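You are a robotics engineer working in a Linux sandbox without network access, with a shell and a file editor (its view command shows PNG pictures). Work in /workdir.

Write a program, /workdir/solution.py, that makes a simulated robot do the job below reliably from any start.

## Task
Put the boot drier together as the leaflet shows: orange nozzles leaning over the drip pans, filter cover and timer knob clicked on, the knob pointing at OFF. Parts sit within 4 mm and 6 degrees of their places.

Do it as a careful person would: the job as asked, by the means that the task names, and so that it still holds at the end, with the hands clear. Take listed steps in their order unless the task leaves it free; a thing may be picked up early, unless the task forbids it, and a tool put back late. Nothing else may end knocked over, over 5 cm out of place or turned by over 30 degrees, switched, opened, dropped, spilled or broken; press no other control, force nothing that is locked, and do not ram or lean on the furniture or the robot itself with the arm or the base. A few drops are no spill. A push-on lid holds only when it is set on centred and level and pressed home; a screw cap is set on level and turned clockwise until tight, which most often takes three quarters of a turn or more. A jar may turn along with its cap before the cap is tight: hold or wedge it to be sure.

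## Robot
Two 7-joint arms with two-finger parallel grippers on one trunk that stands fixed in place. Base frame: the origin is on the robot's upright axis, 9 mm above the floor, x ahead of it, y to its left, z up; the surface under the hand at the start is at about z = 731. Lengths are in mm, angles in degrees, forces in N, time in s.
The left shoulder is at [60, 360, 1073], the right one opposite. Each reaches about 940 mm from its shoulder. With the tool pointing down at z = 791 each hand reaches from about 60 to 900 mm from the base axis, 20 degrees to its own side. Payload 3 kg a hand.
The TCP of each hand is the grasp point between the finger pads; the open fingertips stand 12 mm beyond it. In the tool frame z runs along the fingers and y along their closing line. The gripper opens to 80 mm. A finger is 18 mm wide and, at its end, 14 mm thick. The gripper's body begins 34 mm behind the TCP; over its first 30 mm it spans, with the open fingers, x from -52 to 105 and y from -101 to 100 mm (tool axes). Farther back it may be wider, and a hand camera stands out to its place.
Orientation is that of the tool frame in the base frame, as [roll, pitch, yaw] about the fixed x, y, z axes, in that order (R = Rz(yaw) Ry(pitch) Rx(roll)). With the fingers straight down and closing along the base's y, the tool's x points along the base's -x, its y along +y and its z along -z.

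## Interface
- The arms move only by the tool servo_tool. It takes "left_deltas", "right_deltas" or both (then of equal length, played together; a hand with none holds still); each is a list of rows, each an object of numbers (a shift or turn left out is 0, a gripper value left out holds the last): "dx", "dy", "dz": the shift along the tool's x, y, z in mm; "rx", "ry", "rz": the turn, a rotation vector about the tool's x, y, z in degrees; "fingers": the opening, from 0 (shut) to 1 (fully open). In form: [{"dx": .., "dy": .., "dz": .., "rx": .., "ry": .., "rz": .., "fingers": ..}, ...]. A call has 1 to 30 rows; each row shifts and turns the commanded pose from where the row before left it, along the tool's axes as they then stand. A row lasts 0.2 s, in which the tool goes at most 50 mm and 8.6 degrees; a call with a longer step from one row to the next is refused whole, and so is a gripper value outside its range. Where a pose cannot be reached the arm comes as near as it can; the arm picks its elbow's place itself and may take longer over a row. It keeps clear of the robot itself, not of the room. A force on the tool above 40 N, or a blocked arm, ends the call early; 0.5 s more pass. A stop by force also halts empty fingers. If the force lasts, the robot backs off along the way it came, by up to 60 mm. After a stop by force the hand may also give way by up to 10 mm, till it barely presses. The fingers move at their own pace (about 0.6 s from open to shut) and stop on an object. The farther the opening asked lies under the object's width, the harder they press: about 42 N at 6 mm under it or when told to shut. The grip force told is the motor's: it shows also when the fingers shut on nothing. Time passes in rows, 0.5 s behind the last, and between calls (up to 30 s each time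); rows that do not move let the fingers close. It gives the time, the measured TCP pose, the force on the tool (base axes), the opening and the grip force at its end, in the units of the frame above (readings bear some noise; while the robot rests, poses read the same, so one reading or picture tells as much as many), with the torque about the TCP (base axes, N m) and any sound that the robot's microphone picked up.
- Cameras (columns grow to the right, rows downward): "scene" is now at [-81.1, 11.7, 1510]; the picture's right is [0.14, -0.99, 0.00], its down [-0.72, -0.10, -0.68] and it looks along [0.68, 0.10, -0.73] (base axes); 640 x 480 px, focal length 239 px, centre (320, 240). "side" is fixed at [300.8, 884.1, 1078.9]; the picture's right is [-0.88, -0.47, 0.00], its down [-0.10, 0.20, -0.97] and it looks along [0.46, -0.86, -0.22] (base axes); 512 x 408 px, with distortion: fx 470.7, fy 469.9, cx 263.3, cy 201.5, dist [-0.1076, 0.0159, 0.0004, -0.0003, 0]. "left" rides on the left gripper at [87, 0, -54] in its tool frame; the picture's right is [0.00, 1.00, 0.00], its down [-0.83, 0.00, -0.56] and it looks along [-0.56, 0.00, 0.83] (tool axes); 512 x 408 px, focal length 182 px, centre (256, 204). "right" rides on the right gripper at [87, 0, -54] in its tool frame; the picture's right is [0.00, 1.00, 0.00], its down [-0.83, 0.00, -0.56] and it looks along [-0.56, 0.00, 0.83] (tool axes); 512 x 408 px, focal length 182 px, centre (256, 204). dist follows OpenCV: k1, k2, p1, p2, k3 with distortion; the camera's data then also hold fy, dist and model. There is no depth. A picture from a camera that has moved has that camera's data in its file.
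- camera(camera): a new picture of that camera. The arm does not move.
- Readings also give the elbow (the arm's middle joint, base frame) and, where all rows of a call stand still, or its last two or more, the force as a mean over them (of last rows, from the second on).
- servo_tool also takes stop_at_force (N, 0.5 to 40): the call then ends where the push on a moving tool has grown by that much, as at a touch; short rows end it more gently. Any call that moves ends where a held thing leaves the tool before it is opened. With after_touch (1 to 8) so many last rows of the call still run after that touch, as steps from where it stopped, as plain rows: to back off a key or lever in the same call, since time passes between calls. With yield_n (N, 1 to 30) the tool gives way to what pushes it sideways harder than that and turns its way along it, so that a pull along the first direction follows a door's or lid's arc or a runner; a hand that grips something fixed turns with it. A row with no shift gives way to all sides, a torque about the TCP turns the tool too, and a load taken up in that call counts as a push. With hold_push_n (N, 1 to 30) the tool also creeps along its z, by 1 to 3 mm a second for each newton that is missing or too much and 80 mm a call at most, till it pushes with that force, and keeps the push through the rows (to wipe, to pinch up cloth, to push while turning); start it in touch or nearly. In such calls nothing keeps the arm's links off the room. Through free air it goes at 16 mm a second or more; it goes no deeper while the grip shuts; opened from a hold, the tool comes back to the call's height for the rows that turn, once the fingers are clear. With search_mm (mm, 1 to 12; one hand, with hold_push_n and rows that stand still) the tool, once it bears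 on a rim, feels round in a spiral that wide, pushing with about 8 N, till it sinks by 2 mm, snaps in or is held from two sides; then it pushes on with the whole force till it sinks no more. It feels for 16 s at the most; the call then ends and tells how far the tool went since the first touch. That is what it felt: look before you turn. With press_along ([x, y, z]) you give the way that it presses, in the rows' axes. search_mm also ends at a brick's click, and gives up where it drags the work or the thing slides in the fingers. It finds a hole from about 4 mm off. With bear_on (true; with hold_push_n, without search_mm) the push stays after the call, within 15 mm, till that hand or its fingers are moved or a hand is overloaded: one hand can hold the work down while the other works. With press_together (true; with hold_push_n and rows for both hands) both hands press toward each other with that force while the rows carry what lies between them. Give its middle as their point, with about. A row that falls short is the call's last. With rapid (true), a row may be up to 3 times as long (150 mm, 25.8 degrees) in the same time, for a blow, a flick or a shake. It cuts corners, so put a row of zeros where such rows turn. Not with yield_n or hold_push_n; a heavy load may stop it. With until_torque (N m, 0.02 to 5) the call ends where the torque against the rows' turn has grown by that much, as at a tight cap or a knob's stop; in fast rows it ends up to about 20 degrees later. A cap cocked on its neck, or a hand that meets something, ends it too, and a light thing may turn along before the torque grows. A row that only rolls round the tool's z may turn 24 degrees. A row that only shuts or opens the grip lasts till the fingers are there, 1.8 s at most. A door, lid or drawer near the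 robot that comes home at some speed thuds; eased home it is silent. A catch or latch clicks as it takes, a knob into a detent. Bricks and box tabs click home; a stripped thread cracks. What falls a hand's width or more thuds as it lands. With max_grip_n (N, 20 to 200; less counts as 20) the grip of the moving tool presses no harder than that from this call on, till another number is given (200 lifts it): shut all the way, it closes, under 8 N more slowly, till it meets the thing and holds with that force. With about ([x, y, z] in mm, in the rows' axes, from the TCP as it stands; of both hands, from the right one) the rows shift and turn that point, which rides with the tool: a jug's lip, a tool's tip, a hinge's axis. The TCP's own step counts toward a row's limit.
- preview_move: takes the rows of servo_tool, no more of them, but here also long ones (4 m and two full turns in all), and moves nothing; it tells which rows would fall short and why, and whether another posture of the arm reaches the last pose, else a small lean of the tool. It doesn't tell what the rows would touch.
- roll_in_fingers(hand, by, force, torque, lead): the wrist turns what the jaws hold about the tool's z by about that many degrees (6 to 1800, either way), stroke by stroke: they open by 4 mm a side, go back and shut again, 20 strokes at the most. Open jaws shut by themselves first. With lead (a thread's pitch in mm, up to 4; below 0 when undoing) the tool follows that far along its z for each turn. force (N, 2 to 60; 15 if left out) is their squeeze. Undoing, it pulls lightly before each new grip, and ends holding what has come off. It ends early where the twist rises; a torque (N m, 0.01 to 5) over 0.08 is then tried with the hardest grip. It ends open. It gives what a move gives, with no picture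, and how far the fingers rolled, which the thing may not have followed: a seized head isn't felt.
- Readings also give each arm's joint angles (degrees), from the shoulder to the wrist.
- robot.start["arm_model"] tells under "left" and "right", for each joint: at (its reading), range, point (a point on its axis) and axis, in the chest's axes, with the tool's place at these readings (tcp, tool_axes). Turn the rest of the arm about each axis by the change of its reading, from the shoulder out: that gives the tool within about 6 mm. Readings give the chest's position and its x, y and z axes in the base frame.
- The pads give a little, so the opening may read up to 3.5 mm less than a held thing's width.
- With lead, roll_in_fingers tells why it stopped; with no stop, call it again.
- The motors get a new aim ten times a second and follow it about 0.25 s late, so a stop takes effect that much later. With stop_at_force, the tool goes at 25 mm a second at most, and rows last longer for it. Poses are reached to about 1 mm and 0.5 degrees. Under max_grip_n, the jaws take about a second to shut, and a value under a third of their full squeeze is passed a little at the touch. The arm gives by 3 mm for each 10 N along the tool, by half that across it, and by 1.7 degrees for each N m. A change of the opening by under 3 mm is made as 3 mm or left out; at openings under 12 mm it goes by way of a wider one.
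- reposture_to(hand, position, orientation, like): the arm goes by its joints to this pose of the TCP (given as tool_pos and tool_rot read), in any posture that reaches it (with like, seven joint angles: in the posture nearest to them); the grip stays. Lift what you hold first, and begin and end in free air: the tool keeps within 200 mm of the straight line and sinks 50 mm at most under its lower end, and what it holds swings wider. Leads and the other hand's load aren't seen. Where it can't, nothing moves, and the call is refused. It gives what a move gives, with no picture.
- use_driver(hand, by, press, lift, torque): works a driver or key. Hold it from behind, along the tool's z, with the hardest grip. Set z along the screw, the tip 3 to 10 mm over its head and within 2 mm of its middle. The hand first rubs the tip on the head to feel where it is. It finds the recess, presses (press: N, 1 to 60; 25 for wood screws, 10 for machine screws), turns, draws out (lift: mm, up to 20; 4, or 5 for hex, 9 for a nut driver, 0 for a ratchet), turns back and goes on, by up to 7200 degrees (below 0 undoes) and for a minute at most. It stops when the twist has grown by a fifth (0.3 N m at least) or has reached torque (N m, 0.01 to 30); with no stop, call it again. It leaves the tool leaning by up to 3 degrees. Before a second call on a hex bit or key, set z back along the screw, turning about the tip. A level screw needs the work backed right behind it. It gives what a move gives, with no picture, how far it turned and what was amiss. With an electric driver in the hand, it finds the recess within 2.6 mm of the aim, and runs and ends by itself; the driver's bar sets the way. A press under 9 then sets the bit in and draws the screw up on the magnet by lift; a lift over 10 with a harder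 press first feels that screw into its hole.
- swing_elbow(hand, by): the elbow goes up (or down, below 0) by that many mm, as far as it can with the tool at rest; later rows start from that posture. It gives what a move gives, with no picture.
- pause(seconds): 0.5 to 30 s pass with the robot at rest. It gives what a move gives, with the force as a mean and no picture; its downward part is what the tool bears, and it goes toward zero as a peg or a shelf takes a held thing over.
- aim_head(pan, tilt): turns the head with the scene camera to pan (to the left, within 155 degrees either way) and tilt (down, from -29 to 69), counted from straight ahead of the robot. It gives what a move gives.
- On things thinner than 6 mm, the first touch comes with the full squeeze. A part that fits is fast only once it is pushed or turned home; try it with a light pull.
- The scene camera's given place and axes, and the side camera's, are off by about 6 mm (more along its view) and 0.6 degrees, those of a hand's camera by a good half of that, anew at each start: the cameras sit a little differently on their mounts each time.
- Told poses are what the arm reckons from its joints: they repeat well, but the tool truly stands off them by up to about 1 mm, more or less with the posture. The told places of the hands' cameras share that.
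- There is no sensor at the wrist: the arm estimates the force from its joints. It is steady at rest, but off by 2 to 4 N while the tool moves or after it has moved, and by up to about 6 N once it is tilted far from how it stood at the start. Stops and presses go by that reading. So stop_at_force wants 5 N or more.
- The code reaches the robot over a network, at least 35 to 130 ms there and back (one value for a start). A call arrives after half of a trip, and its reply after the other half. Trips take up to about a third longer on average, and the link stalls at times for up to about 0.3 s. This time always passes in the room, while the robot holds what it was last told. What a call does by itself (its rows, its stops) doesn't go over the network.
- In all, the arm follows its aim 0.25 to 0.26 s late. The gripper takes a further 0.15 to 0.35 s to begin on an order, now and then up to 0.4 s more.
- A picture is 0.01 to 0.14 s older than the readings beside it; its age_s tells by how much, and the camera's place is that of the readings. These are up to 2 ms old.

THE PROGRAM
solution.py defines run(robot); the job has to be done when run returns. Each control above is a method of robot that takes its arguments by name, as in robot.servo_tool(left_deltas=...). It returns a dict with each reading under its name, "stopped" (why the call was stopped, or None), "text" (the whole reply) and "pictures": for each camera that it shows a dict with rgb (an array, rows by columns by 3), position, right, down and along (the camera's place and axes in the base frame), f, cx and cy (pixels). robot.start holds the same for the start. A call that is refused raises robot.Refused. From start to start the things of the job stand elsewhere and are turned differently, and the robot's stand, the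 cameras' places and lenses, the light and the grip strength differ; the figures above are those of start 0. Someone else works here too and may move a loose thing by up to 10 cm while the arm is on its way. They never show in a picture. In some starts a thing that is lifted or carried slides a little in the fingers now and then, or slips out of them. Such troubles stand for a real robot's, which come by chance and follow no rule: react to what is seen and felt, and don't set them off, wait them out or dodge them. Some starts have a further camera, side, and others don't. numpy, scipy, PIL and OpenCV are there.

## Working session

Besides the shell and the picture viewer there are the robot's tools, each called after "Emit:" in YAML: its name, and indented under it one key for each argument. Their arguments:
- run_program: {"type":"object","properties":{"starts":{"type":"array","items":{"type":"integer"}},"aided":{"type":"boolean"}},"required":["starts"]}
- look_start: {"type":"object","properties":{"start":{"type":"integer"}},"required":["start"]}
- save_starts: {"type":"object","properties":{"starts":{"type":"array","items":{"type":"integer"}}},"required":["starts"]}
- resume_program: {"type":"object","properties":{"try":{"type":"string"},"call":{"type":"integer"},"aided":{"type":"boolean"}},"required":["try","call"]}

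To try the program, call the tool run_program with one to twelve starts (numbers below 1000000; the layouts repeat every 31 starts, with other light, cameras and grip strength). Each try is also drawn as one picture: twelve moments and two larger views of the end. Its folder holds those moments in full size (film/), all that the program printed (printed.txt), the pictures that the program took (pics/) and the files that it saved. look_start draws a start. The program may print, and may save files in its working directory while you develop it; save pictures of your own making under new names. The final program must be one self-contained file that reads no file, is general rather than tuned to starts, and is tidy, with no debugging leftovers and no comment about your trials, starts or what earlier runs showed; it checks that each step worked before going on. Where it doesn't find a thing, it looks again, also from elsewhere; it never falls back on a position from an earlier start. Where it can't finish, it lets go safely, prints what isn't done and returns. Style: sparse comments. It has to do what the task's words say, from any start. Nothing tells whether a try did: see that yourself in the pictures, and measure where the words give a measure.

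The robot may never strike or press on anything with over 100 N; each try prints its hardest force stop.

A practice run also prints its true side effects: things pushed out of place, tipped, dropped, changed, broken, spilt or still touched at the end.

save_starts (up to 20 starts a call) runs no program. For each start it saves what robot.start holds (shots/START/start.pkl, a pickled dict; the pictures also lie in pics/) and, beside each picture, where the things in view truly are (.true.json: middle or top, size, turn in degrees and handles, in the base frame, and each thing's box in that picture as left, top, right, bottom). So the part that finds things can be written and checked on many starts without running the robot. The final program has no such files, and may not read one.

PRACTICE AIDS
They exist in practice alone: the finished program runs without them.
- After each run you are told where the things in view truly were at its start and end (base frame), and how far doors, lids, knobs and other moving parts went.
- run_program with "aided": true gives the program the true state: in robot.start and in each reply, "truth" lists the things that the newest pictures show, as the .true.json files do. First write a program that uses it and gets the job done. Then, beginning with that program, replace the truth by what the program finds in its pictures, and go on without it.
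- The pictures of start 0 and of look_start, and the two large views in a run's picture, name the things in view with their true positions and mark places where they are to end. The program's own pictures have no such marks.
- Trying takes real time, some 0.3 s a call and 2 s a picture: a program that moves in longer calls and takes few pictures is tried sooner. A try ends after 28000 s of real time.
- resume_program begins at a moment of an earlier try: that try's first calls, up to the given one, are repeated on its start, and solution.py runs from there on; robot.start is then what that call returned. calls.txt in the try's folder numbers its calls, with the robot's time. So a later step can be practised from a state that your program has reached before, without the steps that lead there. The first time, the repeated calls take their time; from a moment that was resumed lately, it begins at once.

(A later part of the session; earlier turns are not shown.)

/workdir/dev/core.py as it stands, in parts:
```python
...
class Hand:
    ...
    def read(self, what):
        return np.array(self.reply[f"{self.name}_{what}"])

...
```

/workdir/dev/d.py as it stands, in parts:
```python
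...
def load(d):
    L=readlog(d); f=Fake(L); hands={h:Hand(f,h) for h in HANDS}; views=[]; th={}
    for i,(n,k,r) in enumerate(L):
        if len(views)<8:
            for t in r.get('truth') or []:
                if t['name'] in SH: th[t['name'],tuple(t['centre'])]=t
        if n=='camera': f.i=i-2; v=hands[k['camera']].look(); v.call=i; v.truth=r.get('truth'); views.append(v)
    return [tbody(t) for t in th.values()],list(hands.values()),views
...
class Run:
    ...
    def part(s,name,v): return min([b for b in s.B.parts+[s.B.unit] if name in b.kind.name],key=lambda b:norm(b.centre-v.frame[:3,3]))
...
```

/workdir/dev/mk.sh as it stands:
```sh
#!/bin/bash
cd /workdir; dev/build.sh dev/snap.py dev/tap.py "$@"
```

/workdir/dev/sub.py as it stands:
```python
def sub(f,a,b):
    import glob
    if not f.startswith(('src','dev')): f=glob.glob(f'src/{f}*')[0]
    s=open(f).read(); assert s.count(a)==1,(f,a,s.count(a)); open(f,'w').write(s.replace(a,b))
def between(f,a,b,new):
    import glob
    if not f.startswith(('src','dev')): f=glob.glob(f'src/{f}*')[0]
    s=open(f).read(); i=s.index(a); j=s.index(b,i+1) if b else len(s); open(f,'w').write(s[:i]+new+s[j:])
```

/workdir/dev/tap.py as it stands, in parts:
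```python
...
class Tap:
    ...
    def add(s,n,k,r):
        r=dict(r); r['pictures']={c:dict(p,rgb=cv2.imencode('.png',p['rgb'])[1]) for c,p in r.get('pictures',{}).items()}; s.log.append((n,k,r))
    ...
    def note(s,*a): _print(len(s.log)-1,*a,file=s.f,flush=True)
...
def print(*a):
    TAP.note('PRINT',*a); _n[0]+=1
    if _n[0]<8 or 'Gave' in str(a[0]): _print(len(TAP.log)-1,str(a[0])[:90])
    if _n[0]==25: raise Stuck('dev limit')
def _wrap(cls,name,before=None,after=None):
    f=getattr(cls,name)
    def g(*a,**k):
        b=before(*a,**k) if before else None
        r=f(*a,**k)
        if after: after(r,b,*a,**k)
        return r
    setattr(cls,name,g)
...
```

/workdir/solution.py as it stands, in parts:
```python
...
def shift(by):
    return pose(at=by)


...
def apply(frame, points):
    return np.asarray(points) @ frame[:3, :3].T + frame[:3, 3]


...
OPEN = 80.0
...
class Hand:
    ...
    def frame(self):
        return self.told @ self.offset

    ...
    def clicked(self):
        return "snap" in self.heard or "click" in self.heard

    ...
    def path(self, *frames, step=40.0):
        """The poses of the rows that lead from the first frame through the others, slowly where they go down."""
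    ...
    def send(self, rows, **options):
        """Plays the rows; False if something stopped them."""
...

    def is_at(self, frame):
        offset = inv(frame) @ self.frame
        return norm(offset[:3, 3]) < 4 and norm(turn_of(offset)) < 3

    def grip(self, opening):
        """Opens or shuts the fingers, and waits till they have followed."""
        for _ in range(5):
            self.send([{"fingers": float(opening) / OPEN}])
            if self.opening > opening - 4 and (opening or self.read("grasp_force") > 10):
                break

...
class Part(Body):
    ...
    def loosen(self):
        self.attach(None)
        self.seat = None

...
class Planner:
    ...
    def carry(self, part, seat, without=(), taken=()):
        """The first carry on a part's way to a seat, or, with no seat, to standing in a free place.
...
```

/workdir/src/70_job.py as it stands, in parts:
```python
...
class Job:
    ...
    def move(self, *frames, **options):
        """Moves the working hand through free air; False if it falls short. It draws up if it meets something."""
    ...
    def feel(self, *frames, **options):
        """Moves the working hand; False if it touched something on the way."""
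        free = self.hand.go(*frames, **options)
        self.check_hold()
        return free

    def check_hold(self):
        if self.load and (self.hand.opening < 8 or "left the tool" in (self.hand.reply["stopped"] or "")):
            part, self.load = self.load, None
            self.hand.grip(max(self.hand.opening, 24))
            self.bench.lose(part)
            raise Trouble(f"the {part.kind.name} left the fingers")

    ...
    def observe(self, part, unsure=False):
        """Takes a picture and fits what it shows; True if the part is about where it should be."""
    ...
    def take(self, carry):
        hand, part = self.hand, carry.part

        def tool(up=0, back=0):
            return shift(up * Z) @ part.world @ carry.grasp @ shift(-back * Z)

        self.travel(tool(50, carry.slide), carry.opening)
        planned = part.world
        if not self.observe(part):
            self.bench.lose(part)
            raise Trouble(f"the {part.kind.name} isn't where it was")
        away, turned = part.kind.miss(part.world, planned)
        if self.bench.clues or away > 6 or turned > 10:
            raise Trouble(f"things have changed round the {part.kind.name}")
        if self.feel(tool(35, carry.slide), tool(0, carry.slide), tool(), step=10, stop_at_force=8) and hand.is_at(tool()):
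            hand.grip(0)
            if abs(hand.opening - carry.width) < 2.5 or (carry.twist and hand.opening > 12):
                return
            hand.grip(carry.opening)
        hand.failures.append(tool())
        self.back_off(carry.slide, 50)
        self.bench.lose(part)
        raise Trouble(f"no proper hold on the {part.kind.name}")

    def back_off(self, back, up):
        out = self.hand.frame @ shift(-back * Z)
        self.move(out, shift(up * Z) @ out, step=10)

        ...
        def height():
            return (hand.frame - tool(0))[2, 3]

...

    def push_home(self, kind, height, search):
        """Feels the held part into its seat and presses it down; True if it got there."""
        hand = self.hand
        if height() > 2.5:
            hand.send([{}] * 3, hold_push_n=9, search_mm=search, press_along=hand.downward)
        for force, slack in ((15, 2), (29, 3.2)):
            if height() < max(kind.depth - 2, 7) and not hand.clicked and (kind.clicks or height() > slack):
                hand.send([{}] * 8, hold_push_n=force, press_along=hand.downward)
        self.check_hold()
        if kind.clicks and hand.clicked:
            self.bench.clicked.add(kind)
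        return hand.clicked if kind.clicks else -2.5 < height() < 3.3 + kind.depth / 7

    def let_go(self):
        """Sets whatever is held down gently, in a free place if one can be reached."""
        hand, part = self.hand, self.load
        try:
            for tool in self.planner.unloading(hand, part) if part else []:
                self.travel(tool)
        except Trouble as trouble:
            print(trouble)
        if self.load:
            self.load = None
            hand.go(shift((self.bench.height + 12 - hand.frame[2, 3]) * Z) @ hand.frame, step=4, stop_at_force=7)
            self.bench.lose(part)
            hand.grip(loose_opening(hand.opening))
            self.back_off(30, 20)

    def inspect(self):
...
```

```bash
cd /workdir && cat src/65_planner.py; grep -h -B3 "settle co 0.0\|settle kn 0.0" runs/02[01]_*/log.txt | grep push | awk '{print $3,$5,$6}' | tr '\n' ';' | cut -c1-900; grep -h "CARRY \(filter cover\|timer knob\)" runs/0{16,17,18,19,20,21}_*/log.txt | grep seat | sed 's/.*lean//' | awk '{print $2}' | sort -n | uniq -c | tr '\n' ';'
```

```text
class Planner:
    """Chooses the next move: a part to its seat, or whatever has to be shifted or turned over before that."""

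    def __init__(self, bench, hands):
        self.bench, self.hands = bench, hands
        self.weighed_at, self.track, self.buried = None, [], None

    def stop(self, place, without=(), more=()):
        bodies = [body for body in (*self.bench.bodies, *more) if body is not place and body not in without]
        twisting = place in self.bench.loose and place.upright and not place.kind.flat
        return Stop(self.hands, place, bodies, self.bench.height, (0, -15, 15, -30, 30, -45, 45) if twisting else (0,))

    def spots(self, part, taken):
        """A few free places on the table, handy and near the part."""
        bench = self.bench
        places, inset = bench.ground
        places = np.c_[places, np.full(len(places), bench.height)]
        room = distances(places, [body for body in (*bench.bodies, *taken) if body is not part], 130)
        far = np.array([norm(places[:, :2] - hand.shoulder[:2]) for hand in self.hands])
        merit = (room - norm(places - part.centre) / 15 - np.maximum(far.min(0) - 620, 0) / 3
                 - np.maximum(far.max(0) - 720, 0) / 10 - np.maximum(180 - inset, 0) / 2)
        spots = []
        for i in np.argsort(-merit):
            if room[i] > part.shape.radius + 10 and len(spots) < 3 and all(norm(places[i] - s) > 100 for s in spots):
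                spots.append(places[i])
        return spots

    def unloading(self, hand, part):
        """The best pose of the hand over a free place for what it holds, if there is one."""
        bench, options = self.bench, []
        others = [body for body in bench.bodies if body is not part]
        for spot in self.spots(part, ()):
            tools = np.array([shift(spot + 20 * Z) @ turn(spin * Z) @ pose(hand.frame[:3, :3]) for spin in range(0, 360, 30)])
            costs = reach_costs(hand, tools) - clearances(hand, tools, OPEN, others, -np.inf, 30.0)
            options.append((costs.min(), shift((20 + 2 * part.shape.radius) * Z) @ tools[costs.argmin()]))
        return [tool for cost, tool in sorted(options, key=first)[:1] if cost < np.inf]

    def carry(self, part, seat, without=(), taken=()):
        """The first carry on a part's way to a seat, or, with no seat, to standing in a free place.
        A part that can't be stood up is turned as far as it can be, and left to tip over by itself."""
        kind, without = part.kind, [part, *without]
        start = self.stop(part, without)
        goals = [self.stop(seat, without)] if seat and (part.upright or part.shape is not KNOB) else []
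        least = sum(stop.least() for stop in [start] + goals)
        if least == np.inf:
            return None
        carry = first_carry(start, [], goals)
        if carry and carry.cost < least + 2.5 * CARRY_COST:
            return carry
        places = [shift(spot) @ turn(spin * Z) for spot in self.spots(part, taken) for spin in range(0, 360, 30)]

        def table(*stances):
            return [self.stop(Part(kind, place @ stance), without) for place in places for stance in stances]

        standing, lying = table(kind.stances[0]), [] if part.upright else table(*kind.stances[1:])
        carry = first_carry(start, lying + standing * bool(goals), goals or standing)
        down = -max(part.world @ kind.twins, key=lambda frame: frame[2, 2])[2, :3]
        for tilt in range(15, int(angle(down, -Z)) - 50, 15):
            stance = kind.resting_on(apply(turn(tilt * unit(np.cross(-Z, down) + 0.1 * X * (down[2] > 0.99))), -Z))
            carry = carry or first_carry(start, lying, table(shift(8 * Z) @ stance))
        return carry

    def drag(self, part, without=()):
        """A way to draw a hemmed-in part into the open, with the fingertips on its top."""
        bench, centre = self.bench, part.centre
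        others = [body for body in bench.bodies if body is not part and body not in without]
        points = apply(part.world, part.shape.edges[::3, 0])
        ways = []
        for by in np.vstack([prism(disc(length * part.shape.radius), 0) for length in (1.3, 2.6)]):
            gaps = [distances(points + share * by, others, 40).min() for share in np.linspace(0, 1, 7)]
            if min(gaps) > min(gaps[0], 3) - 1:
                room = gaps[-1] + distances((centre + by + 50 * Z)[None], others, 130)[0] / 2
                room -= 40 * sum(kind is part.kind and norm(at - centre - by) < 25 for kind, at in bench.losses)
                ways.append((room - norm(bench.ground[0] - (centre + by)[:2]).min() - norm(centre + by - MIDDLE) / 3, by))
        ways = sorted(ways, key=first, reverse=True)[:16:3]
        spots = centre + np.outer((0, 10, 20, 30), unit((MIDDLE - centre) * (1, 1, 0))) + 100 * Z
        depths = [part.shape.cast(apply(inv(part.world), spot), -part.world[2:3, :3])[0][0] for spot in spots]
        tips = [spot - (min(depth, 100) - 1) * Z for spot, depth in zip(spots, depths) if depth <= depths[0] + 6]
        leans = np.vstack([(0, 0, 0)] + [prism(disc(2 * lean), 0) for lean in (16, 32, 48)])
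        tools = np.array([shift(norm(lean) / 6 * Z) @ turn(lean) @ pointing(12 * Z, spin)
                          for lean in leans for spin in range(0, 360, 15)])
        tools, off_centre = np.vstack([shift(tip) @ tools for tip in tips]), norm(tips - tips[0]).repeat(len(tools))
        options = []
        for (merit, by), hand in itertools.product(ways, self.hands):
            costs = reach_costs(hand, tools) + reach_costs(hand, shift(by) @ tools) + off_centre - merit
            for share in (0, 1, 0.5):
                able = costs < np.inf
                if able.any():
                    costs[able] += ramp(clearances(hand, shift(share * by) @ tools[able], 0, others, bench.height), 2, ROOMY)
            if costs.min() < np.inf:
                options.append((costs.min(), Drag(part, hand, tools[costs.argmin()], by)))
        return min(options, key=first, default=(0, None))[1]

    def make_room(self, part, seat, taken, movable, plan):
        """The first carry of a neighbour without which the plan finds a move for a part."""
        away = {other: min(norm(other.centre - end.centre) for end in (part, seat or part))
                for other in movable if other is not part and other not in taken}
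        others = sorted((other for other in away if away[other] < 250), key=lambda other: (bool(other.seat), away[other]))
        if not plan(others):
            return None
        count = next(count for count in range(len(others) + 1) if plan(others[:count + 1]))
        return any_of(self.advance(self.bench.topmost(other), None, (*taken, part)) for other in others[count::-1])

    def advance(self, part, seat=None, taken=()):
        """The part's own first carry, or else that of a loose part that is in its way."""
        carry = self.carry(part, seat, (), taken)
        if carry or sum(body in self.bench.parts for body in taken) > 1:
            return carry
        return self.make_room(part, seat, taken, self.bench.loose, lambda gone: self.carry(part, seat, gone, taken))

    def dig_out(self, part, seat=None):
        """For a part that can't be got at: draws it out, or takes seated parts off again."""
        def plan(gone=()):
            return self.carry(part, seat, gone) or (fallen and self.drag(part, gone))

        self.buried = part
        fallen = (part.kind.flat or not part.upright) and not self.carry(part, None)
        movable = [other for other in self.bench.parts if not (other.seat and other.kind.flat)]
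        return plan() or self.make_room(part, seat, (), movable, plan)

    def shut_in(self, coming):
        """The loose parts that the coming things would touch or make hard to get at."""
        loose, found = self.bench.loose, []
        for part in loose:
            gap = distances(apply(part.world, part.shape.edges[::3, 0]), coming, 200).min()
            later = self.stop(part, loose, coming[-1:]).least() if gap < 200 else 0
            if gap < 15 or (later > AWKWARD and later > self.stop(part, loose).least() + 10):
                found.append(part)
        return found

    def choose_track(self):
        """The poses through which to slide the unit so that its seats and the parts behind it can be reached."""
        bench, options = self.bench, []
        step = 18 * unit(((350, 0, 0) - bench.unit.centre) * (1, 1, 0))
        track = [Part(BASE, shift(count * step) @ bench.unit.frame) for count in range(10)]
        for count, end in enumerate(track[:-1]):
            seats = [Part(seat.kind, seat.frame, end) for seat in bench.seats]
            gone = bench.parts + [bench.unit]
            stops = [self.stop(seat, gone, [end] + seats[:i]) for i, seat in enumerate(seats) if bench.seats[i] in bench.empty]
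            stops += [self.stop(part, gone, [end] + seats[:3]) for part in bench.loose if (part.centre - bench.unit.centre) @ step < 0]
            trouble = sum(np.clip(stop.least() - AWKWARD, 0, 100) for stop in stops)
            options.append((trouble + 2 * count + 10 * (count > 0), count))
            if trouble < 2:
                break
        count = min(options)[1]
        return track[:count + 2] if count else []

    def shift_unit(self):
        """If the unit has to come nearer: a carry that clears its way, or at last its own."""
        bench = self.bench
        if self.weighed_at is None or norm(bench.unit.centre - self.weighed_at) > 10:
            self.weighed_at, self.track = bench.unit.centre, self.choose_track()
        if not self.track:
            return None
        blockers = self.shut_in(self.track)
        if blockers:
            return any_of(self.advance(part, None, self.track) for part in blockers)
        riders = [part for part in bench.parts if part.seat]
        return first_carry(self.stop(bench.unit), [], [self.stop(self.track[-1], [bench.unit] + riders)])

    def pairings(self):
        """The next step's parts and seats, the most promising pair first."""
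        seats = [seat for seat in self.bench.empty if seat.kind is self.bench.empty[0].kind]
        parts = [part for part in self.bench.loose if part.kind is seats[0].kind]
        if len(parts) == len(seats) == 2:
            stops = {place: self.stop(place, parts) for place in parts + seats}
            costs = [sum(getattr(first_carry(stops[part], [], [stops[seat]]), "cost", 70) for part, seat in zip(order, seats))
                     for order in (parts, parts[::-1])]
            parts = parts[::-1] if costs[1] < costs[0] else parts
        return [(part, seat) for seat in seats for part in parts]

    def next_move(self):
        bench = self.bench
        buried = self.buried and any_of(part for part in bench.loose if part.kind is self.buried.kind
                                        and norm(part.centre - self.buried.centre) < 110)
        if buried and buried.kind is not bench.empty[0].kind:
            move = self.advance(buried) or self.dig_out(buried)
        else:
            move = self.shift_unit()
        if not move:
            pairs = self.pairings()
            move = any_of(plan(*pair) for plan in (self.carry, self.advance, self.dig_out) for pair in pairs)
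        if isinstance(move, Carry) and move.target in bench.seats:
            move = any_of(self.advance(part) for part in self.shut_in([move.target]) if part is not move.part) or move
        if isinstance(move, Carry) and move.part is buried:
            self.buried = None
        return move


1.9 0.6 True;8.3 -3.8 True;1.6 0.2 True;1.9 -3.1 True;10.5 0.4 True;1.3 -0.0 True;10.7 0.7 True;11.0 -2.8 True;1.3 -0.2 True;1.0 -0.5 True;2.0 0.6 True;1.1 -0.4 True;10.0 0.1 True;9.8 -2.7 True;1.8 0.6 True;
     81 0;      9 15;      4 30;      1 60;grep: runs/017_*/log.txt: No such file or directory
grep: runs/018_*/log.txt: No such file or directory
```

```bash
cd /workdir && cat > dev/t50.py <<'E'
import pickle,numpy as np,glob,re,sys
for d in sorted(sum([glob.glob('runs/%s_start*'%p) for p in sys.argv[1:]],[])):
    try: T=open(d+'/log.txt').read().split('\n'); L=pickle.load(open(d+'/log.pkl','rb'))
    except Exception: continue
    cur=None
    for l in T:
        if 'CARRY' in l: cur=('kn' if 'knob' in l else 'co' if 'cover' in l else None, 'left' if 'left' in l else 'right')
        m=re.match(r'(\d+)\s+push (\S+) -> (\S+)',l)
        if m and cur[0]:
            e=int(m[1]); h=cur[1]; z0=L[e][2][h+'_tool_pos'][2]-float(m[3]); s=e
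            while L[s-1][0]=='servo_tool': s-=1
            print(d[5:],cur[0],' | '.join('%s h%.1f F%s%s'%('S' if 'search_mm' in k else k.get('hold_push_n','f'),r[h+'_tool_pos'][2]-z0,np.round(r[h+'_ft_force']).astype(int).tolist(),' '+r['heard'] if r.get('heard') else '') for n,k,r in L[s:e+1]).replace(', ',','))
E
python3 dev/t50.py 020 021 | sort -k2,2
```

```text
020_start112 co f h1.8 F[-2,-1,0] | 15 h1.5 F[-8,1,14] | 29 h0.5 F[-12,3,27] snap
020_start120 co f h10.4 F[3,-2,1] | S h1.6 F[0,2,3] | 15 h0.2 F[-7,3,15] snap
020_start231 co f h0.3 F[1,0,2] | 15 h-0.1 F[-4,-2,13] | 29 h-0.8 F[-10,-3,29] snap
020_start231 co f h30.2 F[0,-1,-1] | S h1.7 F[-1,0,3] | 15 h1.5 F[-7,-3,15] | 29 h0.4 F[-14,-7,28] snap
020_start96 co f h11.3 F[-1,0,2] | S h2.5 F[-1,0,2] | 15 h2.2 F[-6,3,13] | 29 h1.1 F[-14,7,28] snap
021_start231 co f h1.9 F[-1,-1,0] | 15 h1.6 F[-8,-4,15] | 29 h0.6 F[-15,-7,30] snap
021_start300 co f h1.6 F[0,0,1] | 15 h1.3 F[-2,1,15] | 29 h0.2 F[-12,5,29] snap
021_start301 co f h10.5 F[0,3,-1] | S h1.8 F[-2,1,2] | 15 h0.4 F[-7,5,14] snap
021_start302 co f h10.7 F[0,0,0] | S h2.0 F[-1,-2,0] | 15 h0.7 F[-6,-4,11] snap
021_start303 co f h1.3 F[1,-1,1] | 15 h1.1 F[-1,2,14] | 29 h-0.2 F[-7,4,29] snap
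021_start304 co f h2.0 F[1,1,2] | 15 h1.8 F[-2,3,14] | 29 h0.6 F[-10,6,28] snap
021_start305 co f h10.0 F[0,1,0] | S h1.5 F[0,2,2] | 15 h0.1 F[-5,-1,15] snap
021_start306 co f h1.8 F[1,-1,1] | 15 h0.6 F[-12,5,22] snap
020_start112 kn f h1.2 F[2,1,0] | 15 h0.9 F[-5,-5,16] | 29 h-2.6 F[-10,-10,28] snap
020_start112 kn f h10.2 F[0,-2,0] | S h1.6 F[-2,0,4] | 15 h0.4 F[-6,2,14] | 29 h-1.5 F[-11,6,29] snap
020_start120 kn f h1.7 F[0,0,0] | 15 h1.4 F[-4,2,13] | 29 h-2.8 F[-13,5,29] snap
020_start231 kn f h1.3 F[-1,0,7] | 15 h1.2 F[-4,-2,15] | 29 h-0.3 F[-12,-8,29] snap
020_start96 kn f h9.3 F[1,-2,3] | S h0.7 F[0,-4,4] | 15 h0.5 F[-5,-8,14] | 29 h-0.6 F[-9,-11,29] snap
021_start231 kn f h8.3 F[-1,1,0] | S h0.1 F[-1,-1,0] | 15 h-0.1 F[-9,-5,16] | 29 h-3.8 F[-6,-2,5] snap
021_start300 kn f h1.9 F[2,0,0] | 15 h1.6 F[-2,3,14] | 29 h-3.1 F[-11,8,28] snap
021_start301 kn f h1.3 F[1,0,1] | 15 h1.0 F[-2,-3,15] | 29 h0.0 F[-8,-8,29] snap
021_start302 kn f h11.0 F[-1,-2,0] | S h2.2 F[0,-1,0] | 15 h1.8 F[-7,-5,13] | 29 h-2.8 F[-13,-6,29] snap
021_start303 kn f h1.0 F[0,-1,0] | 15 h0.8 F[-4,-5,15] | 29 h-0.5 F[-13,-8,29] snap
021_start304 kn f h1.1 F[0,0,1] | 15 h0.9 F[-6,4,16] | 29 h-0.4 F[-12,7,29] snap
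021_start305 kn f h9.8 F[-1,1,0] | S h1.4 F[-1,1,2] | 15 h1.2 F[-6,-3,15] | 29 h-2.7 F[-14,-9,28] snap
```

```bash
cd /workdir && cat src/50_bench.py
```

```text
# ---------------------------------------------------------------- what stands on the table

TABLE_SPAN = (250, -650), (1050, 800)
FACES = unit(np.array([face for face in block((-1, 0, 1), (-1, 0, 1), (0, 1)) if face.any()]))


def distances(points, bodies, reach):
    """How far points are from the bodies and from all that lies under them, up to the reach."""
    out = np.zeros(len(points)) + reach
    for body in bodies:
        world = body.world
        corners = apply(world, body.shape.corners)
        near = np.flatnonzero(points[:, 2] - out < corners[:, 2].max())
        beside = np.maximum(corners.min(0)[:2] - points[near, :2], points[near, :2] - corners.max(0)[:2])
        near = near[np.maximum(*beside.T) < out[near]]
        faces = apply(turn(heading(world[:3, abs(world[2, :3]).argmin()]) * Z), FACES)
        extent = faces @ points[near].T
        for solid in body.shape.solids if len(near) else []:
            limits = (apply(world, solid.outer.corners) @ faces.T).max(0)
            out[near] = np.minimum(out[near], (extent - limits[:, None]).max(0))
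    return out


class Bench:
    """The table, the unit, the leaflet and the parts, as far as pictures have shown them."""

    def __init__(self, height):
        self.height, self.unit, self.leaflet, self.ground = height, None, None, None
        self.parts, self.seats, self.clicked, self.tried = [], [], set(), set()
        self.losses, self.clues, self.refusals, self.unit_lost = [], [], [], False

    @property
    def bodies(self):
        return [body for body in (self.unit, self.leaflet) if body] + self.parts

    @property
    def loose(self):
        return [part for part in self.parts if part.parent is None]

    @property
    def empty(self):
        return [seat for seat in self.seats if all(part.seat is not seat for part in self.parts)]

    @property
    def missing(self):
        return [kind for kind in KINDS for _ in kind.seats[sum(p.kind is kind for p in self.parts):]]

    @property
    def lacking(self):
        """The kind of thing for want of which the next step can't be done, if any."""
        return BASE if self.unit_lost else next((seat.kind for seat in self.empty[:1] if seat.kind in self.missing), None)

    @property
    def skyline(self):
        """How high things may stand by now, whether or not their places are known."""
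        seats = [seat for seat in self.seats if seat in self.tried or seat not in self.empty]
        return max([self.height + 140] + [seat.world[2, 3] + seat.shape.high[2] for seat in seats])

    def stack(self, seat):
        """The seated parts on the same spot of the deck as a seat, from the bottom up."""
        parts = [part for part in self.parts if part.seat and norm((part.seat.frame - seat.frame)[:2, 3]) < 1]
        return sorted(parts, key=lambda part: self.seats.index(part.seat))

    def topmost(self, part):
        return self.stack(part.seat)[-1] if part.seat else part

    def aim(self, target):
        """Where a part has to go; a seat on a duct goes by how that duct stands."""
        if target in self.seats and target.kind.base and self.stack(target):
            duct = self.stack(target)[0]
            return duct.world @ inv(duct.seat.frame) @ target.frame
        return target.world

    def lose(self, thing):
        self.parts = [part for part in self.parts if part is not thing]
        self.unit_lost |= thing is self.unit
        self.clues.append(thing.centre)
        self.losses.append((thing.kind, thing.centre))

    def refused_at(self, seat):
        """Where a part doesn't go in, the unit needs a new look; if that happens again, the part under it a new try."""
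        self.clues.append(seat.centre)
        self.refusals.append(seat)
        for part in self.stack(seat) if self.refusals.count(seat) % 2 == 0 else []:
            part.loosen()

    def confirms(self, thing, share):
        """Whether this share of its contour shows a thing to be there; less will do after false alarms."""
        alarms = sum(1 if norm(at - thing.centre) < 5 else 0.2 for kind, at in self.losses if kind is thing.kind)
        return share > (0.6 if thing in self.loose else 0.45) * 0.75 ** alarms

    def fast(self, part):
        return part.seat and self.topmost(part).kind in self.clicked

    def seat_of(self, part):
        """The empty seat in which a part sits, having clicked there if it has to."""
        kind = part.kind
        for seat in self.empty:
            if seat.kind is kind and kind.clicks == (kind in self.clicked):
                away, turned = kind.miss(part.world, seat.world)
                if turned < 4.5 and (away < 6 if kind.clicks else away < 4 and kind.miss(part.world, self.aim(seat))[0] < 3):
                    return seat
        return None

    def settle(self, part):
        part.seat = self.seat_of(part)
        if part.seat:
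            part.attach(self.unit)
            part.frame = max(part.frame @ part.kind.twins, key=np.trace)
        return part.seat

    def floor(self, views):
        return Volume(views, (200, -800, self.height + 10), (1300, 950, self.height + 11), 4)

    def survey(self, views):
        mounts = list({view.mount: 0 for view in views})
        for mount in mounts:
            find_fingers([view for view in views if view.mount is mount])
        floor = self.floor(views)
        self.unit = self.best_fit(views, Part(BASE, shift(-10 * Z) @ floor.footprint(UNIT)), (0, 180),
                                  (FREE, FREE, 15, 0.1, 0.1, FREE), (8, 5, 3, 2))[1]
        self.seats = [seat for kind in KINDS for seat in
                      sorted((Part(kind, frame, self.unit) for frame in kind.seats), key=lambda seat: -seat.centre[0])]
        self.height = self.unit.frame[2, 3]
        floor.clear([self.unit])
        self.leaflet = Body(LEAFLET, floor.footprint(LEAFLET))
        self.leaflet.frame[2, 3] = self.height
        fit(views, [self.leaflet], [Unknown(self.leaflet, ON_TABLE)], self.bodies, (6, 3))
        self.ground = floor.table_top()
        for _ in range(2):
            self.seek(views, *TABLE_SPAN)
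            things = [self.unit] + self.parts
            unknowns = [Unknown(mount, (2, 2, 2, 0.4, 0.4, 0.4)) for mount in mounts]
            unknowns += [Unknown(thing, (FREE, FREE, 3, 0.05, 0.05, FREE)) for thing in things]
            fit(views, things, unknowns, self.bodies, (3, 2))
            self.height = np.median([thing.frame[2, 3] for thing in things])
            for thing in things:
                thing.frame[2, 3] = self.height

    def leeway(self, thing, unsure):
        if thing is self.unit:
            return Unknown(thing, np.multiply((1, 1, 0.001, 0.001, 0.001, 0.5), 10 if unsure else 1))
        if thing.parent and not thing.seat:
            return Unknown(thing, (1, 0.3, 0.08, 0.15, 0.04, 0.3), (0, 0, 0))
        spread = ((2, 2, 1, 1.5, 1.5, 3) if unsure else (0.5, 0.5, 0.1, 0.2, 0.2, 1) if thing.seat
                  else (1.5, 1.5, 0.05, 0.1, 0.1, 3) if thing.upright else (1.5, 1.5, 0.2, 0.5, 0.5, 3))
        return Unknown(thing, spread, apply(thing.frame, thing.shape.centre))

    def update(self, views, unsure=()):
        """Refits the things that the pictures show well, and the pictures' own places.
        Gives the share of each such thing's contour that was found."""
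        def shown(thing):
            near = [view for view in views if norm(thing.centre - view.camera[:3, 3]) < 330 + thing.shape.radius]
            length = sum(Trace(view, thing, self.bodies, 1).length.sum() for view in near)
            return length > (450 if thing is self.unit else 40)

        things = list(filter(shown, [self.unit] + self.parts))
        shares = self.refine(views, things, unsure)
        if shares.get(self.unit, 1) < 0.6 and self.find_unit(views, [self.unit.frame], shares[self.unit]):
            return self.refine(views, things, unsure)
        return shares

    def refine(self, views, things, unsure):
        unknowns = [self.leeway(thing, thing in unsure) for thing in things]
        traces = fit(views, things, unknowns + [Unknown(view, (1.5, 1.5, 1.5, 0.2, 0.2, 0.2)) for view in views],
                     self.bodies, (5, 3, 2, 1.5))
        shares = {thing: support(traces, thing)[0] for thing in things}
        for unknown in unknowns:
            if shares[unknown.thing] < 0.45:
                unknown.thing.frame = unknown.start
        return shares

    def refit_slid(self, view, part, before, share):
        """Fits a held part afresh in case it has slid in the fingers; gives the better share of contour found."""
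        found, usual = [(share + 0.04, part.frame)], Trace(view, part, self.bodies, 1).length.sum()
        starts = block(range(-14, 15, 7), range(-24, 25, 12), range(-6, 19, 6))
        for count, start in enumerate(sorted(starts, key=lambda start: norm(start * (1, 0.6, 0.8)))):
            if count > 8 and max(found, key=first)[0] > 0.7:
                break
            part.frame = shift(start * (1, 0, 1)) @ turn(start * Y) @ before
            unknown = Unknown(part, (1.5, 0.3, 3, 0.3, 0.7, 0.5), (0, 0, 0))
            share, length = support(fit([view], [part], [unknown], self.bodies, (7, 4, 2, 1.5)), part)
            slid = part.frame @ inv(before)
            unlikely = norm(turn_of(slid)) / 100 + norm(slid[:3, 3]) / 200 + view.share_of_table(part)
            found.append((share * min(1.1 * length / max(usual, 1), 1) - unlikely, part.frame))
        share, part.frame = max(found, key=first)
        return share

    def find_unit(self, views, frames, share):
        """Fits the unit afresh round some poses; True if that shows clearly more than this share of its contour."""
        found = [(max(share + 0.25, 0.5), self.unit.frame)]
        for frame, by in itertools.product(frames, block((-12, 0, 12), (-12, 0, 12), [0])):
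            self.unit.frame = shift(by + (found[0][1] - frame)[2, 3] * Z) @ frame
            share = self.best_fit(views, self.unit, (0,), (FREE, FREE, 0.01, 0.01, 0.01, FREE), (12, 8, 5, 3, 2))[0]
            found.append((share, self.unit.frame))
        self.unit.frame = max(found, key=first)[1]
        return self.unit.frame is not found[0][1]

    def best_fit(self, views, body, spins, spread=ON_TABLE, reaches=(4, 2)):
        """Fits the body from each of the spins; gives the best share of contour found, and the body so posed."""
        start, centre, found = body.frame, body.centre, []
        for spin in spins:
            body.frame = turn(spin * Z, centre) @ start
            traces = fit(views, [body], [Unknown(body, spread, centre)], list({*self.bodies, body}), reaches)
            found.append((support(traces, body)[0], body.frame))
        share, body.frame = max(found, key=first)
        return share, body

    def review(self, views, low, high):
        """Checks the things against new pictures of a stretch of the table, and looks there for those that are gone."""
        shares = self.update(views)
        if shares.get(self.unit, 1) < 0.6:
            frame = self.floor(views).footprint(UNIT)
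            if self.find_unit(views, [frame, frame @ turn(180 * Z)], shares[self.unit]):
                shares = self.update(views)
        self.unit_lost = not self.confirms(self.unit, shares.get(self.unit, 1))
        found = []
        for seated in (False, True):
            for part in self.parts:
                if bool(part.seat) == seated and not (self.confirms(part, shares.get(part, 1)) or self.fast(part)):
                    self.lose(part)
            while new := self.seek(views, low, high, fallen=True):
                found += new
            if self.missing or self.unit_lost:
                break  # seated parts may be hidden by what is missing
            shares = self.update(views) if found else shares
        return found

    def guesses(self, views, volume, kind, fallen):
        """Fits of a kind of part to the likeliest places, each with the share of its contour that was found."""
        stances = [shift(self.height * Z) @ stance for stance in kind.stances[:None if fallen else 1]]
        for frame in volume.proposals(kind.shape, stances, 6)[:8]:
            part = Part(kind, frame)
            yield self.best_fit(views, part, *((kind.doubts, ON_TABLE) if part.upright else ((0,), LYING)))
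        for frame in volume.tumbled(kind.shape, 20) if fallen else []:
            share, part = self.best_fit(views, Part(kind, frame), (0,), [FREE] * 6, (8, 5, 3, 2))
            yield 0.85 * share, part
        for seat in self.empty if fallen else []:
            if seat.kind is kind and any(lost is kind and norm((at - seat.centre)[:2]) < 40 for lost, at in self.losses):
                share, part = self.best_fit(views, Part(kind, seat.world), (0,), (0.5, 0.5, 0.5, 0.5, 0.5, 1))
                coloured = np.concatenate([view.shows_colour_of(part, self.bodies) for view in views])
                if coloured.sum() > 0.7 * len(coloured):
                    yield share, part

    def seek(self, views, low, high, fallen=False):
        """Looks for the missing parts in a stretch of the table; gives those found."""
        if not self.missing:
            return []
        volume = Volume(views, (*low, self.height + 2), (*high, self.height + (190 if fallen else 105)), 4, self.bodies)
        volume.clear(self.bodies)
        guesses, known = [], len(self.parts)
        for kind in dict.fromkeys(self.missing):
            judge = volume.judge(kind.shape)
            for share, part in self.guesses(views, volume, kind, fallen):
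                sits = self.seat_of(part) and self.confirms(part, share - 0.1)
                guesses.append((share * (1 if sits else judge(part.frame[None])[0]), part))
        for merit, part in sorted(guesses, key=first, reverse=True):
            inside = distances(apply(part.frame, part.shape.skin[0]), self.parts[known:], 1) < 0
            if merit > 0.3 and part.kind in self.missing and inside.mean() < 0.15:
                self.parts.append(part)
                part.right_way_up = 5 * part.world[2, 2] if fallen else np.inf
                read_marks(views, part, self.bodies)
                self.settle(part)
        return self.parts[known:]
```

```bash
cd /workdir && cp -r src old/src_ctx7a && python3 - <<'E'
import sys; sys.path.insert(0,'dev')
from sub import *
sub('70','''        self.back_off(carry.slide, 50)
        part.loosen()
        if not self.observe(part, seating)''','''        self.back_off(carry.slide, 50)
        if seating and part.kind.clicks:
            self.click_on(part)
        part.loosen()
        if not self.observe(part, seating)''')
between('70','''    def push_home(self, kind, height, search):''','''    def let_go(self):''','''    def push_home(self, kind, height, search):
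        """Feels the held part into its seat and presses it down, short of a catch; True if it got there."""
        hand = self.hand
        if height() > 2.5 + kind.clicks:
            hand.send([{}] * 3, hold_push_n=9, search_mm=search, press_along=hand.downward)
        for force, slack in ((15, 2), (29, 3.2)):
            if slack < height() < max(kind.depth - 2, 7) and not kind.clicks:
                hand.press(force)
        self.check_hold()
        return -2.5 < height() < 3.3 + kind.depth / 7

    def click_on(self, part):
        """Presses on the middle of a part's top with the shut fingertips till it clicks."""
        hand = self.hand
        hand.grip(0)
        lowest = apply(hand.frame, (np.clip(-60 * hand.frame[2, 0], -9, 9), 0, 12))
        tool = shift(apply(part.world, part.shape.high * Z) - lowest) @ hand.frame
        if not hand.clicked:
            self.feel(shift(8 * Z) @ tool, shift(-4 * Z) @ tool, step=4, stop_at_force=7)
        for force in (15, 25, 30):
            if not hand.clicked:
                hand.press(force)
        if hand.clicked:
            self.bench.clicked.add(part.kind)
        self.back_off(0, 15)
        self.move(shift(25 * Z) @ hand.frame, opening=OPEN)

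''')
sub('40','''    def is_at(self''','''    def press(self, force):
        self.send([{}] * 8, hold_push_n=force, press_along=self.downward)

    def is_at(self''')
E
cat dev/sub.py; grep -n "def let_go" src/70_job.py; grep -n "opening" src/30_fit.py src/35_seek.py | head; cat >> dev/tap.py <<'E'
_wrap(Job,'click_on',None,lambda r,b,j,p:TAP.note('   click',j.hand.clicked))
E
dev/mk.sh; python3 -c "import ast;ast.parse(open('/workdir/solution.py').read())"
```

```text
def sub(f,a,b):
    import glob
    if not f.startswith(('src','dev')): f=glob.glob(f'src/{f}*')[0]
    s=open(f).read(); assert s.count(a)==1,(f,a,s.count(a)); open(f,'w').write(s.replace(a,b))
def between(f,a,b,new):
    import glob
    if not f.startswith(('src','dev')): f=glob.glob(f'src/{f}*')[0]
    s=open(f).read(); i=s.index(a); j=s.index(b,i+1) if b else len(s); open(f,'w').write(s[:i]+new+s[j:])
301:    def let_go(self):
src/30_fit.py:57:        side = shift(Y * hand.opening / 2)
src/35_seek.py:94:        wood = ndimage.binary_opening((self.counts[:, TABLE] > 0.6 * self.seen).reshape(self.size)[..., 0], iterations=3)
```

Emit:
run_program:
  starts: [306,112,307,308,309,310]
  aided: true

```text
start 306: the program ran to its end; ended at 877 s after 477 calls; force stops 0; side effects: none; picture: runs/024_start306/film.png
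truly, at the start (base frame, mm): drier unit middle [705.0, 111.0, 779.0], turned -95.0 degrees; boot duct middle [495.0, 303.0, 791.0], turned -159.0 degrees; boot nozzle middle [719.0, 395.0, 788.0], turned 87.0 degrees; glove duct middle [761.0, 324.0, 771.0], turned -29.0 degrees; glove paddle middle [677.0, 476.0, 789.0], turned -1.0 degrees; drip pan middle [602.0, 391.0, 752.0], turned -173.0 degrees; boot duct middle [725.0, -95.0, 791.0], turned 124.0 degrees; boot nozzle middle [620.0, -109.0, 788.0], turned 3.0 degrees; glove duct middle [861.0, 237.0, 771.0], turned -17.0 degrees; glove paddle middle [500.0, 93.0, 789.0], turned -5.0 degrees; drip pan middle [548.0, -13.0, 752.0], turned -178.0 degrees; air filter middle [545.0, 197.0, 754.0], turned -62.0 degrees; cedar block middle [605.0, -219.0, 756.0], turned 25.0 degrees; filter cover middle [464.0, 171.0, 758.0], turned 94.0 degrees; timer knob middle [465.0, -55.0, 753.0], turned -164.0 degrees; leaflet middle [963.0, -136.0, 876.0], turned -89.0 degrees
truly, at the end (base frame, mm): drier unit middle [705.0, 111.0, 779.0], turned -95.0 degrees; boot duct middle [763.0, 217.0, 844.0], turned -95.0 degrees; boot nozzle middle [750.0, 218.0, 918.0], turned -95.0 degrees; glove duct middle [755.0, 69.0, 824.0], turned -95.0 degrees; glove paddle middle [762.0, 144.0, 881.0], turned -95.0 degrees; drip pan middle [677.0, 220.0, 805.0], turned 85.0 degrees; boot duct middle [742.0, -2.0, 844.0], turned 85.0 degrees; boot nozzle middle [729.0, -1.0, 918.0], turned -95.0 degrees; glove duct middle [762.0, 144.0, 824.0], turned -95.0 degrees; glove paddle middle [755.0, 69.0, 881.0], turned 85.0 degrees; drip pan middle [657.0, 9.0, 805.0], turned -95.0 degrees; air filter middle [666.0, 145.0, 808.0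], turned -95.0 degrees; cedar block middle [713.0, 111.0, 809.0], turned -67.0 degrees; filter cover middle [666.0, 145.0, 811.0], turned 85.0 degrees; timer knob middle [655.0, 75.0, 807.0], turned -95.0 degrees; splash guard middle [520.0, -785.0, 754.0], turned -98.0 degrees
58 the filter cover isn't where it was
360 the boot duct doesn't go in

start 112: the program ran to its end; ended at 982 s after 525 calls; force stops 0; side effects: none; picture: runs/024_start112/film.png
truly, at the start (base frame, mm): drier unit middle [718.0, 128.0, 770.0], turned -93.0 degrees; boot duct middle [767.0, 325.0, 782.0], turned -57.0 degrees; boot nozzle middle [786.0, 409.0, 780.0], turned -4.0 degrees; glove duct middle [877.0, 311.0, 762.0], turned 45.0 degrees; glove paddle middle [505.0, 244.0, 781.0], turned 165.0 degrees; drip pan middle [460.0, 358.0, 744.0], turned -32.0 degrees; boot duct middle [658.0, -148.0, 782.0], turned -103.0 degrees; boot nozzle middle [748.0, -155.0, 780.0], turned 94.0 degrees; glove duct middle [873.0, 72.0, 762.0], turned 52.0 degrees; glove paddle middle [662.0, -272.0, 781.0], turned 70.0 degrees; drip pan middle [557.0, -31.0, 744.0], turned 125.0 degrees; air filter middle [567.0, 171.0, 746.0], turned -50.0 degrees; cedar block middle [426.0, -192.0, 748.0], turned -128.0 degrees; filter cover middle [562.0, 58.0, 749.0], turned -96.0 degrees; timer knob middle [530.0, -115.0, 745.0], turned -84.0 degrees
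truly, at the end (base frame, mm): drier unit middle [718.0, 128.0, 770.0], turned -93.0 degrees; boot duct middle [773.0, 235.0, 835.0], turned -93.0 degrees; boot nozzle middle [760.0, 236.0, 910.0], turned -93.0 degrees; glove duct middle [775.0, 163.0, 815.0], turned -93.0 degrees; glove paddle middle [775.0, 162.0, 873.0], turned 87.0 degrees; drip pan middle [687.0, 236.0, 797.0], turned -94.0 degrees; boot duct middle [759.0, 16.0, 835.0], turned -93.0 degrees; boot nozzle middle [746.0, 17.0, 910.0], turned -93.0 degrees; glove duct middle [770.0, 87.0, 815.0], turned -94.0 degrees; glove paddle middle [771.0, 87.0, 873.0], turned -94.0 degrees; drip pan middle [673.0, 25.0, 797.0], turned 87.0 degrees; air filter middle [678.0, 161.0, 800.0], turned -93.0 degrees; cedar block middle [727.0, 128.0, 801.0], turned 83.0 degrees; filter cover middle [678.0, 161.0, 802.0], turned -93.0 degrees; timer knob middle [670.0, 91.0, 798.0], turned -94.0 degrees; splash guard middle [570.0, -835.0, 746.0], turned -94.0 degrees
42 the glove paddle left the fingers
67 the air filter left the fingers
176 the cedar block left the fingers
244 the drip pan left the fingers

start 307: the program ran to its end; ended at 776 s after 423 calls; force stops 0; side effects: none; picture: runs/024_start307/film.png
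truly, at the start (base frame, mm): drier unit middle [703.0, 116.0, 773.0], turned -84.0 degrees; boot duct middle [499.0, 448.0, 785.0], turned 151.0 degrees; boot nozzle middle [812.0, 339.0, 783.0], turned 167.0 degrees; glove duct middle [842.0, 157.0, 765.0], turned -26.0 degrees; glove paddle middle [563.0, 369.0, 784.0], turned 130.0 degrees; drip pan middle [415.0, 203.0, 747.0], turned -14.0 degrees; boot duct middle [798.0, -135.0, 785.0], turned -70.0 degrees; boot nozzle middle [770.0, -264.0, 783.0], turned -42.0 degrees; glove duct middle [789.0, -192.0, 765.0], turned 101.0 degrees; glove paddle middle [643.0, -166.0, 784.0], turned -10.0 degrees; drip pan middle [501.0, -131.0, 747.0], turned 96.0 degrees; air filter middle [466.0, 119.0, 749.0], turned 4.0 degrees; cedar block middle [862.0, 16.0, 751.0], turned 102.0 degrees; filter cover middle [486.0, -38.0, 752.0], turned 61.0 degrees; timer knob middle [525.0, -199.0, 748.0], turned 175.0 degrees
truly, at the end (base frame, mm): drier unit middle [657.0, 104.0, 773.0], turned -84.0 degrees; boot duct middle [692.0, 219.0, 838.0], turned -84.0 degrees; boot nozzle middle [679.0, 218.0, 913.0], turned -84.0 degrees; glove duct middle [706.0, 148.0, 818.0], turned -84.0 degrees; glove paddle middle [706.0, 147.0, 876.0], turned 96.0 degrees; drip pan middle [608.0, 205.0, 800.0], turned 96.0 degrees; boot duct middle [716.0, 0.0, 838.0], turned -85.0 degrees; boot nozzle middle [702.0, -1.0, 913.0], turned -85.0 degrees; glove duct middle [715.0, 73.0, 818.0], turned 96.0 degrees; glove paddle middle [715.0, 73.0, 876.0], turned -84.0 degrees; drip pan middle [631.0, -4.0, 800.0], turned 96.0 degrees; air filter middle [612.0, 130.0, 804.0], turned 96.0 degrees; cedar block middle [665.0, 105.0,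 804.0], turned -69.0 degrees; filter cover middle [612.0, 130.0, 805.0], turned 96.0 degrees; timer knob middle [615.0, 60.0, 801.0], turned -83.0 degrees; splash guard middle [780.0, -854.0, 749.0], turned -81.0 degrees
46 the air filter isn't where it was

start 308: the program ran to its end; ended at 953 s after 507 calls; force stops 0; side effects: none; picture: runs/024_start308/film.png
truly, at the start (base frame, mm): drier unit middle [769.0, 116.0, 768.0], turned -89.0 degrees; boot duct middle [634.0, 190.0, 780.0], turned -94.0 degrees; boot nozzle middle [600.0, 333.0, 777.0], turned 51.0 degrees; glove duct middle [625.0, 249.0, 760.0], turned 112.0 degrees; glove paddle middle [778.0, 374.0, 778.0], turned 41.0 degrees; drip pan middle [466.0, 166.0, 741.0], turned -12.0 degrees; boot duct middle [801.0, -96.0, 780.0], turned 156.0 degrees; boot nozzle middle [741.0, -324.0, 777.0], turned -164.0 degrees; glove duct middle [646.0, -267.0, 760.0], turned -14.0 degrees; glove paddle middle [637.0, -44.0, 778.0], turned -163.0 degrees; drip pan middle [616.0, -126.0, 741.0], turned -4.0 degrees; air filter middle [623.0, 23.0, 743.0], turned -105.0 degrees; cedar block middle [433.0, 84.0, 745.0], turned -99.0 degrees; filter cover middle [514.0, 71.0, 746.0], turned 176.0 degrees; timer knob middle [563.0, -240.0, 742.0], turned 125.0 degrees
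truly, at the end (base frame, mm): drier unit middle [768.0, 116.0, 768.0], turned -90.0 degrees; boot duct middle [816.0, 226.0, 833.0], turned 90.0 degrees; boot nozzle middle [802.0, 226.0, 907.0], turned -89.0 degrees; glove duct middle [822.0, 154.0, 813.0], turned -90.0 degrees; glove paddle middle [821.0, 154.0, 870.0], turned 89.0 degrees; drip pan middle [730.0, 221.0, 794.0], turned -90.0 degrees; boot duct middle [816.0, 6.0, 833.0], turned 90.0 degrees; boot nozzle middle [803.0, 5.0, 907.0], turned -90.0 degrees; glove duct middle [823.0, 78.0, 813.0], turned -89.0 degrees; glove paddle middle [823.0, 78.0, 870.0], turned 91.0 degrees; drip pan middle [731.0, 11.0, 794.0], turned -88.0 degrees; air filter middle [726.0, 146.0, 798.0], turned -89.0 degrees; cedar block middle [776.0, 116.0, 798.0], turned -139.0 degrees; filter cover middle [726.0, 146.0, 799.0], turned -90.0 degrees; timer knob middle [722.0, 76.0, 795.0], turned -91.0 degrees; splash guard middle [658.0, -861.0, 743.0], turned -88.0 degrees
142 the drip pan isn't where it was
184 the drip pan isn't where it was
280 the glove duct left the fingers

start 309: the program ran to its end; ended at 829 s after 419 calls; force stops 0; side effects: none; picture: runs/024_start309/film.png
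truly, at the start (base frame, mm): drier unit middle [719.0, -5.0, 772.0], turned -89.0 degrees; boot duct middle [780.0, 270.0, 784.0], turned -158.0 degrees; boot nozzle middle [643.0, 223.0, 781.0], turned -170.0 degrees; glove duct middle [849.0, 144.0, 764.0], turned -76.0 degrees; glove paddle middle [534.0, 257.0, 782.0], turned 27.0 degrees; drip pan middle [548.0, 164.0, 745.0], turned -97.0 degrees; boot duct middle [594.0, -135.0, 784.0], turned -172.0 degrees; boot nozzle middle [620.0, -307.0, 781.0], turned -46.0 degrees; glove duct middle [592.0, -78.0, 764.0], turned 88.0 degrees; glove paddle middle [669.0, -201.0, 782.0], turned -24.0 degrees; drip pan middle [456.0, -125.0, 745.0], turned -18.0 degrees; air filter middle [447.0, 80.0, 747.0], turned -101.0 degrees; cedar block middle [658.0, -409.0, 749.0], turned 85.0 degrees; filter cover middle [437.0, -32.0, 750.0], turned 165.0 degrees; timer knob middle [490.0, -215.0, 746.0], turned -62.0 degrees
truly, at the end (base frame, mm): drier unit middle [716.0, -5.0, 772.0], turned -89.0 degrees; boot duct middle [762.0, 106.0, 837.0], turned -89.0 degrees; boot nozzle middle [749.0, 105.0, 911.0], turned -89.0 degrees; glove duct middle [771.0, -42.0, 817.0], turned -89.0 degrees; glove paddle middle [770.0, 33.0, 874.0], turned 90.0 degrees; drip pan middle [677.0, 100.0, 798.0], turned 91.0 degrees; boot duct middle [766.0, -114.0, 837.0], turned 91.0 degrees; boot nozzle middle [753.0, -114.0, 911.0], turned -89.0 degrees; glove duct middle [770.0, 34.0, 817.0], turned 90.0 degrees; glove paddle middle [771.0, -42.0, 874.0], turned 91.0 degrees; drip pan middle [680.0, -111.0, 798.0], turned 91.0 degrees; air filter middle [673.0, 25.0, 802.0], turned 91.0 degrees; cedar block middle [725.0,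 -5.0, 802.0], turned 124.0 degrees; filter cover middle [674.0, 25.0, 803.0], turned 91.0 degrees; timer knob middle [671.0, -45.0, 799.0], turned -88.0 degrees; splash guard middle [632.0, -968.0, 747.0], turned -89.0 degrees
201 no proper hold on the glove duct

start 310: the program ran to its end; ended at 924 s after 506 calls; force stops 0; side effects: none; picture: runs/024_start310/film.png
truly, at the start (base frame, mm): drier unit middle [802.0, 125.0, 770.0], turned -91.0 degrees; boot duct middle [831.0, 449.0, 782.0], turned -89.0 degrees; boot nozzle middle [967.0, 296.0, 780.0], turned -45.0 degrees; glove duct middle [627.0, 128.0, 762.0], turned -172.0 degrees; glove paddle middle [627.0, 276.0, 781.0], turned -66.0 degrees; drip pan middle [777.0, 368.0, 744.0], turned -141.0 degrees; boot duct middle [815.0, -129.0, 782.0], turned -61.0 degrees; boot nozzle middle [865.0, -284.0, 780.0], turned -154.0 degrees; glove duct middle [487.0, -157.0, 762.0], turned -149.0 degrees; glove paddle middle [677.0, -169.0, 781.0], turned 9.0 degrees; drip pan middle [539.0, -50.0, 744.0], turned -105.0 degrees; air filter middle [627.0, 186.0, 746.0], turned 140.0 degrees; cedar block middle [753.0, -95.0, 748.0], turned 64.0 degrees; filter cover middle [663.0, 24.0, 749.0], turned -97.0 degrees; timer knob middle [675.0, -93.0, 745.0], turned -48.0 degrees
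truly, at the end (base frame, mm): drier unit middle [801.0, 125.0, 770.0], turned -91.0 degrees; boot duct middle [852.0, 234.0, 835.0], turned 89.0 degrees; boot nozzle middle [839.0, 234.0, 910.0], turned -91.0 degrees; glove duct middle [854.0, 85.0, 815.0], turned -91.0 degrees; glove paddle middle [854.0, 86.0, 873.0], turned 89.0 degrees; drip pan middle [760.0, 22.0, 797.0], turned 89.0 degrees; boot duct middle [847.0, 14.0, 835.0], turned -92.0 degrees; boot nozzle middle [834.0, 14.0, 910.0], turned -92.0 degrees; glove duct middle [856.0, 161.0, 815.0], turned 89.0 degrees; glove paddle middle [856.0, 161.0, 873.0], turned 89.0 degrees; drip pan middle [765.0, 232.0, 797.0], turned -91.0 degrees; air filter middle [760.0, 156.0, 800.0], turned -91.0 degrees; cedar block middle [810.0, 125.0, 801.0], turned 52.0 degrees; filter cover middle [760.0, 156.0, 802.0], turned -91.0 degrees; timer knob middle [755.0, 86.0, 798.0], turned -92.0 degrees; splash guard middle [715.0, -811.0, 746.0], turned -90.0 degrees
84 the filter cover doesn't go in
```

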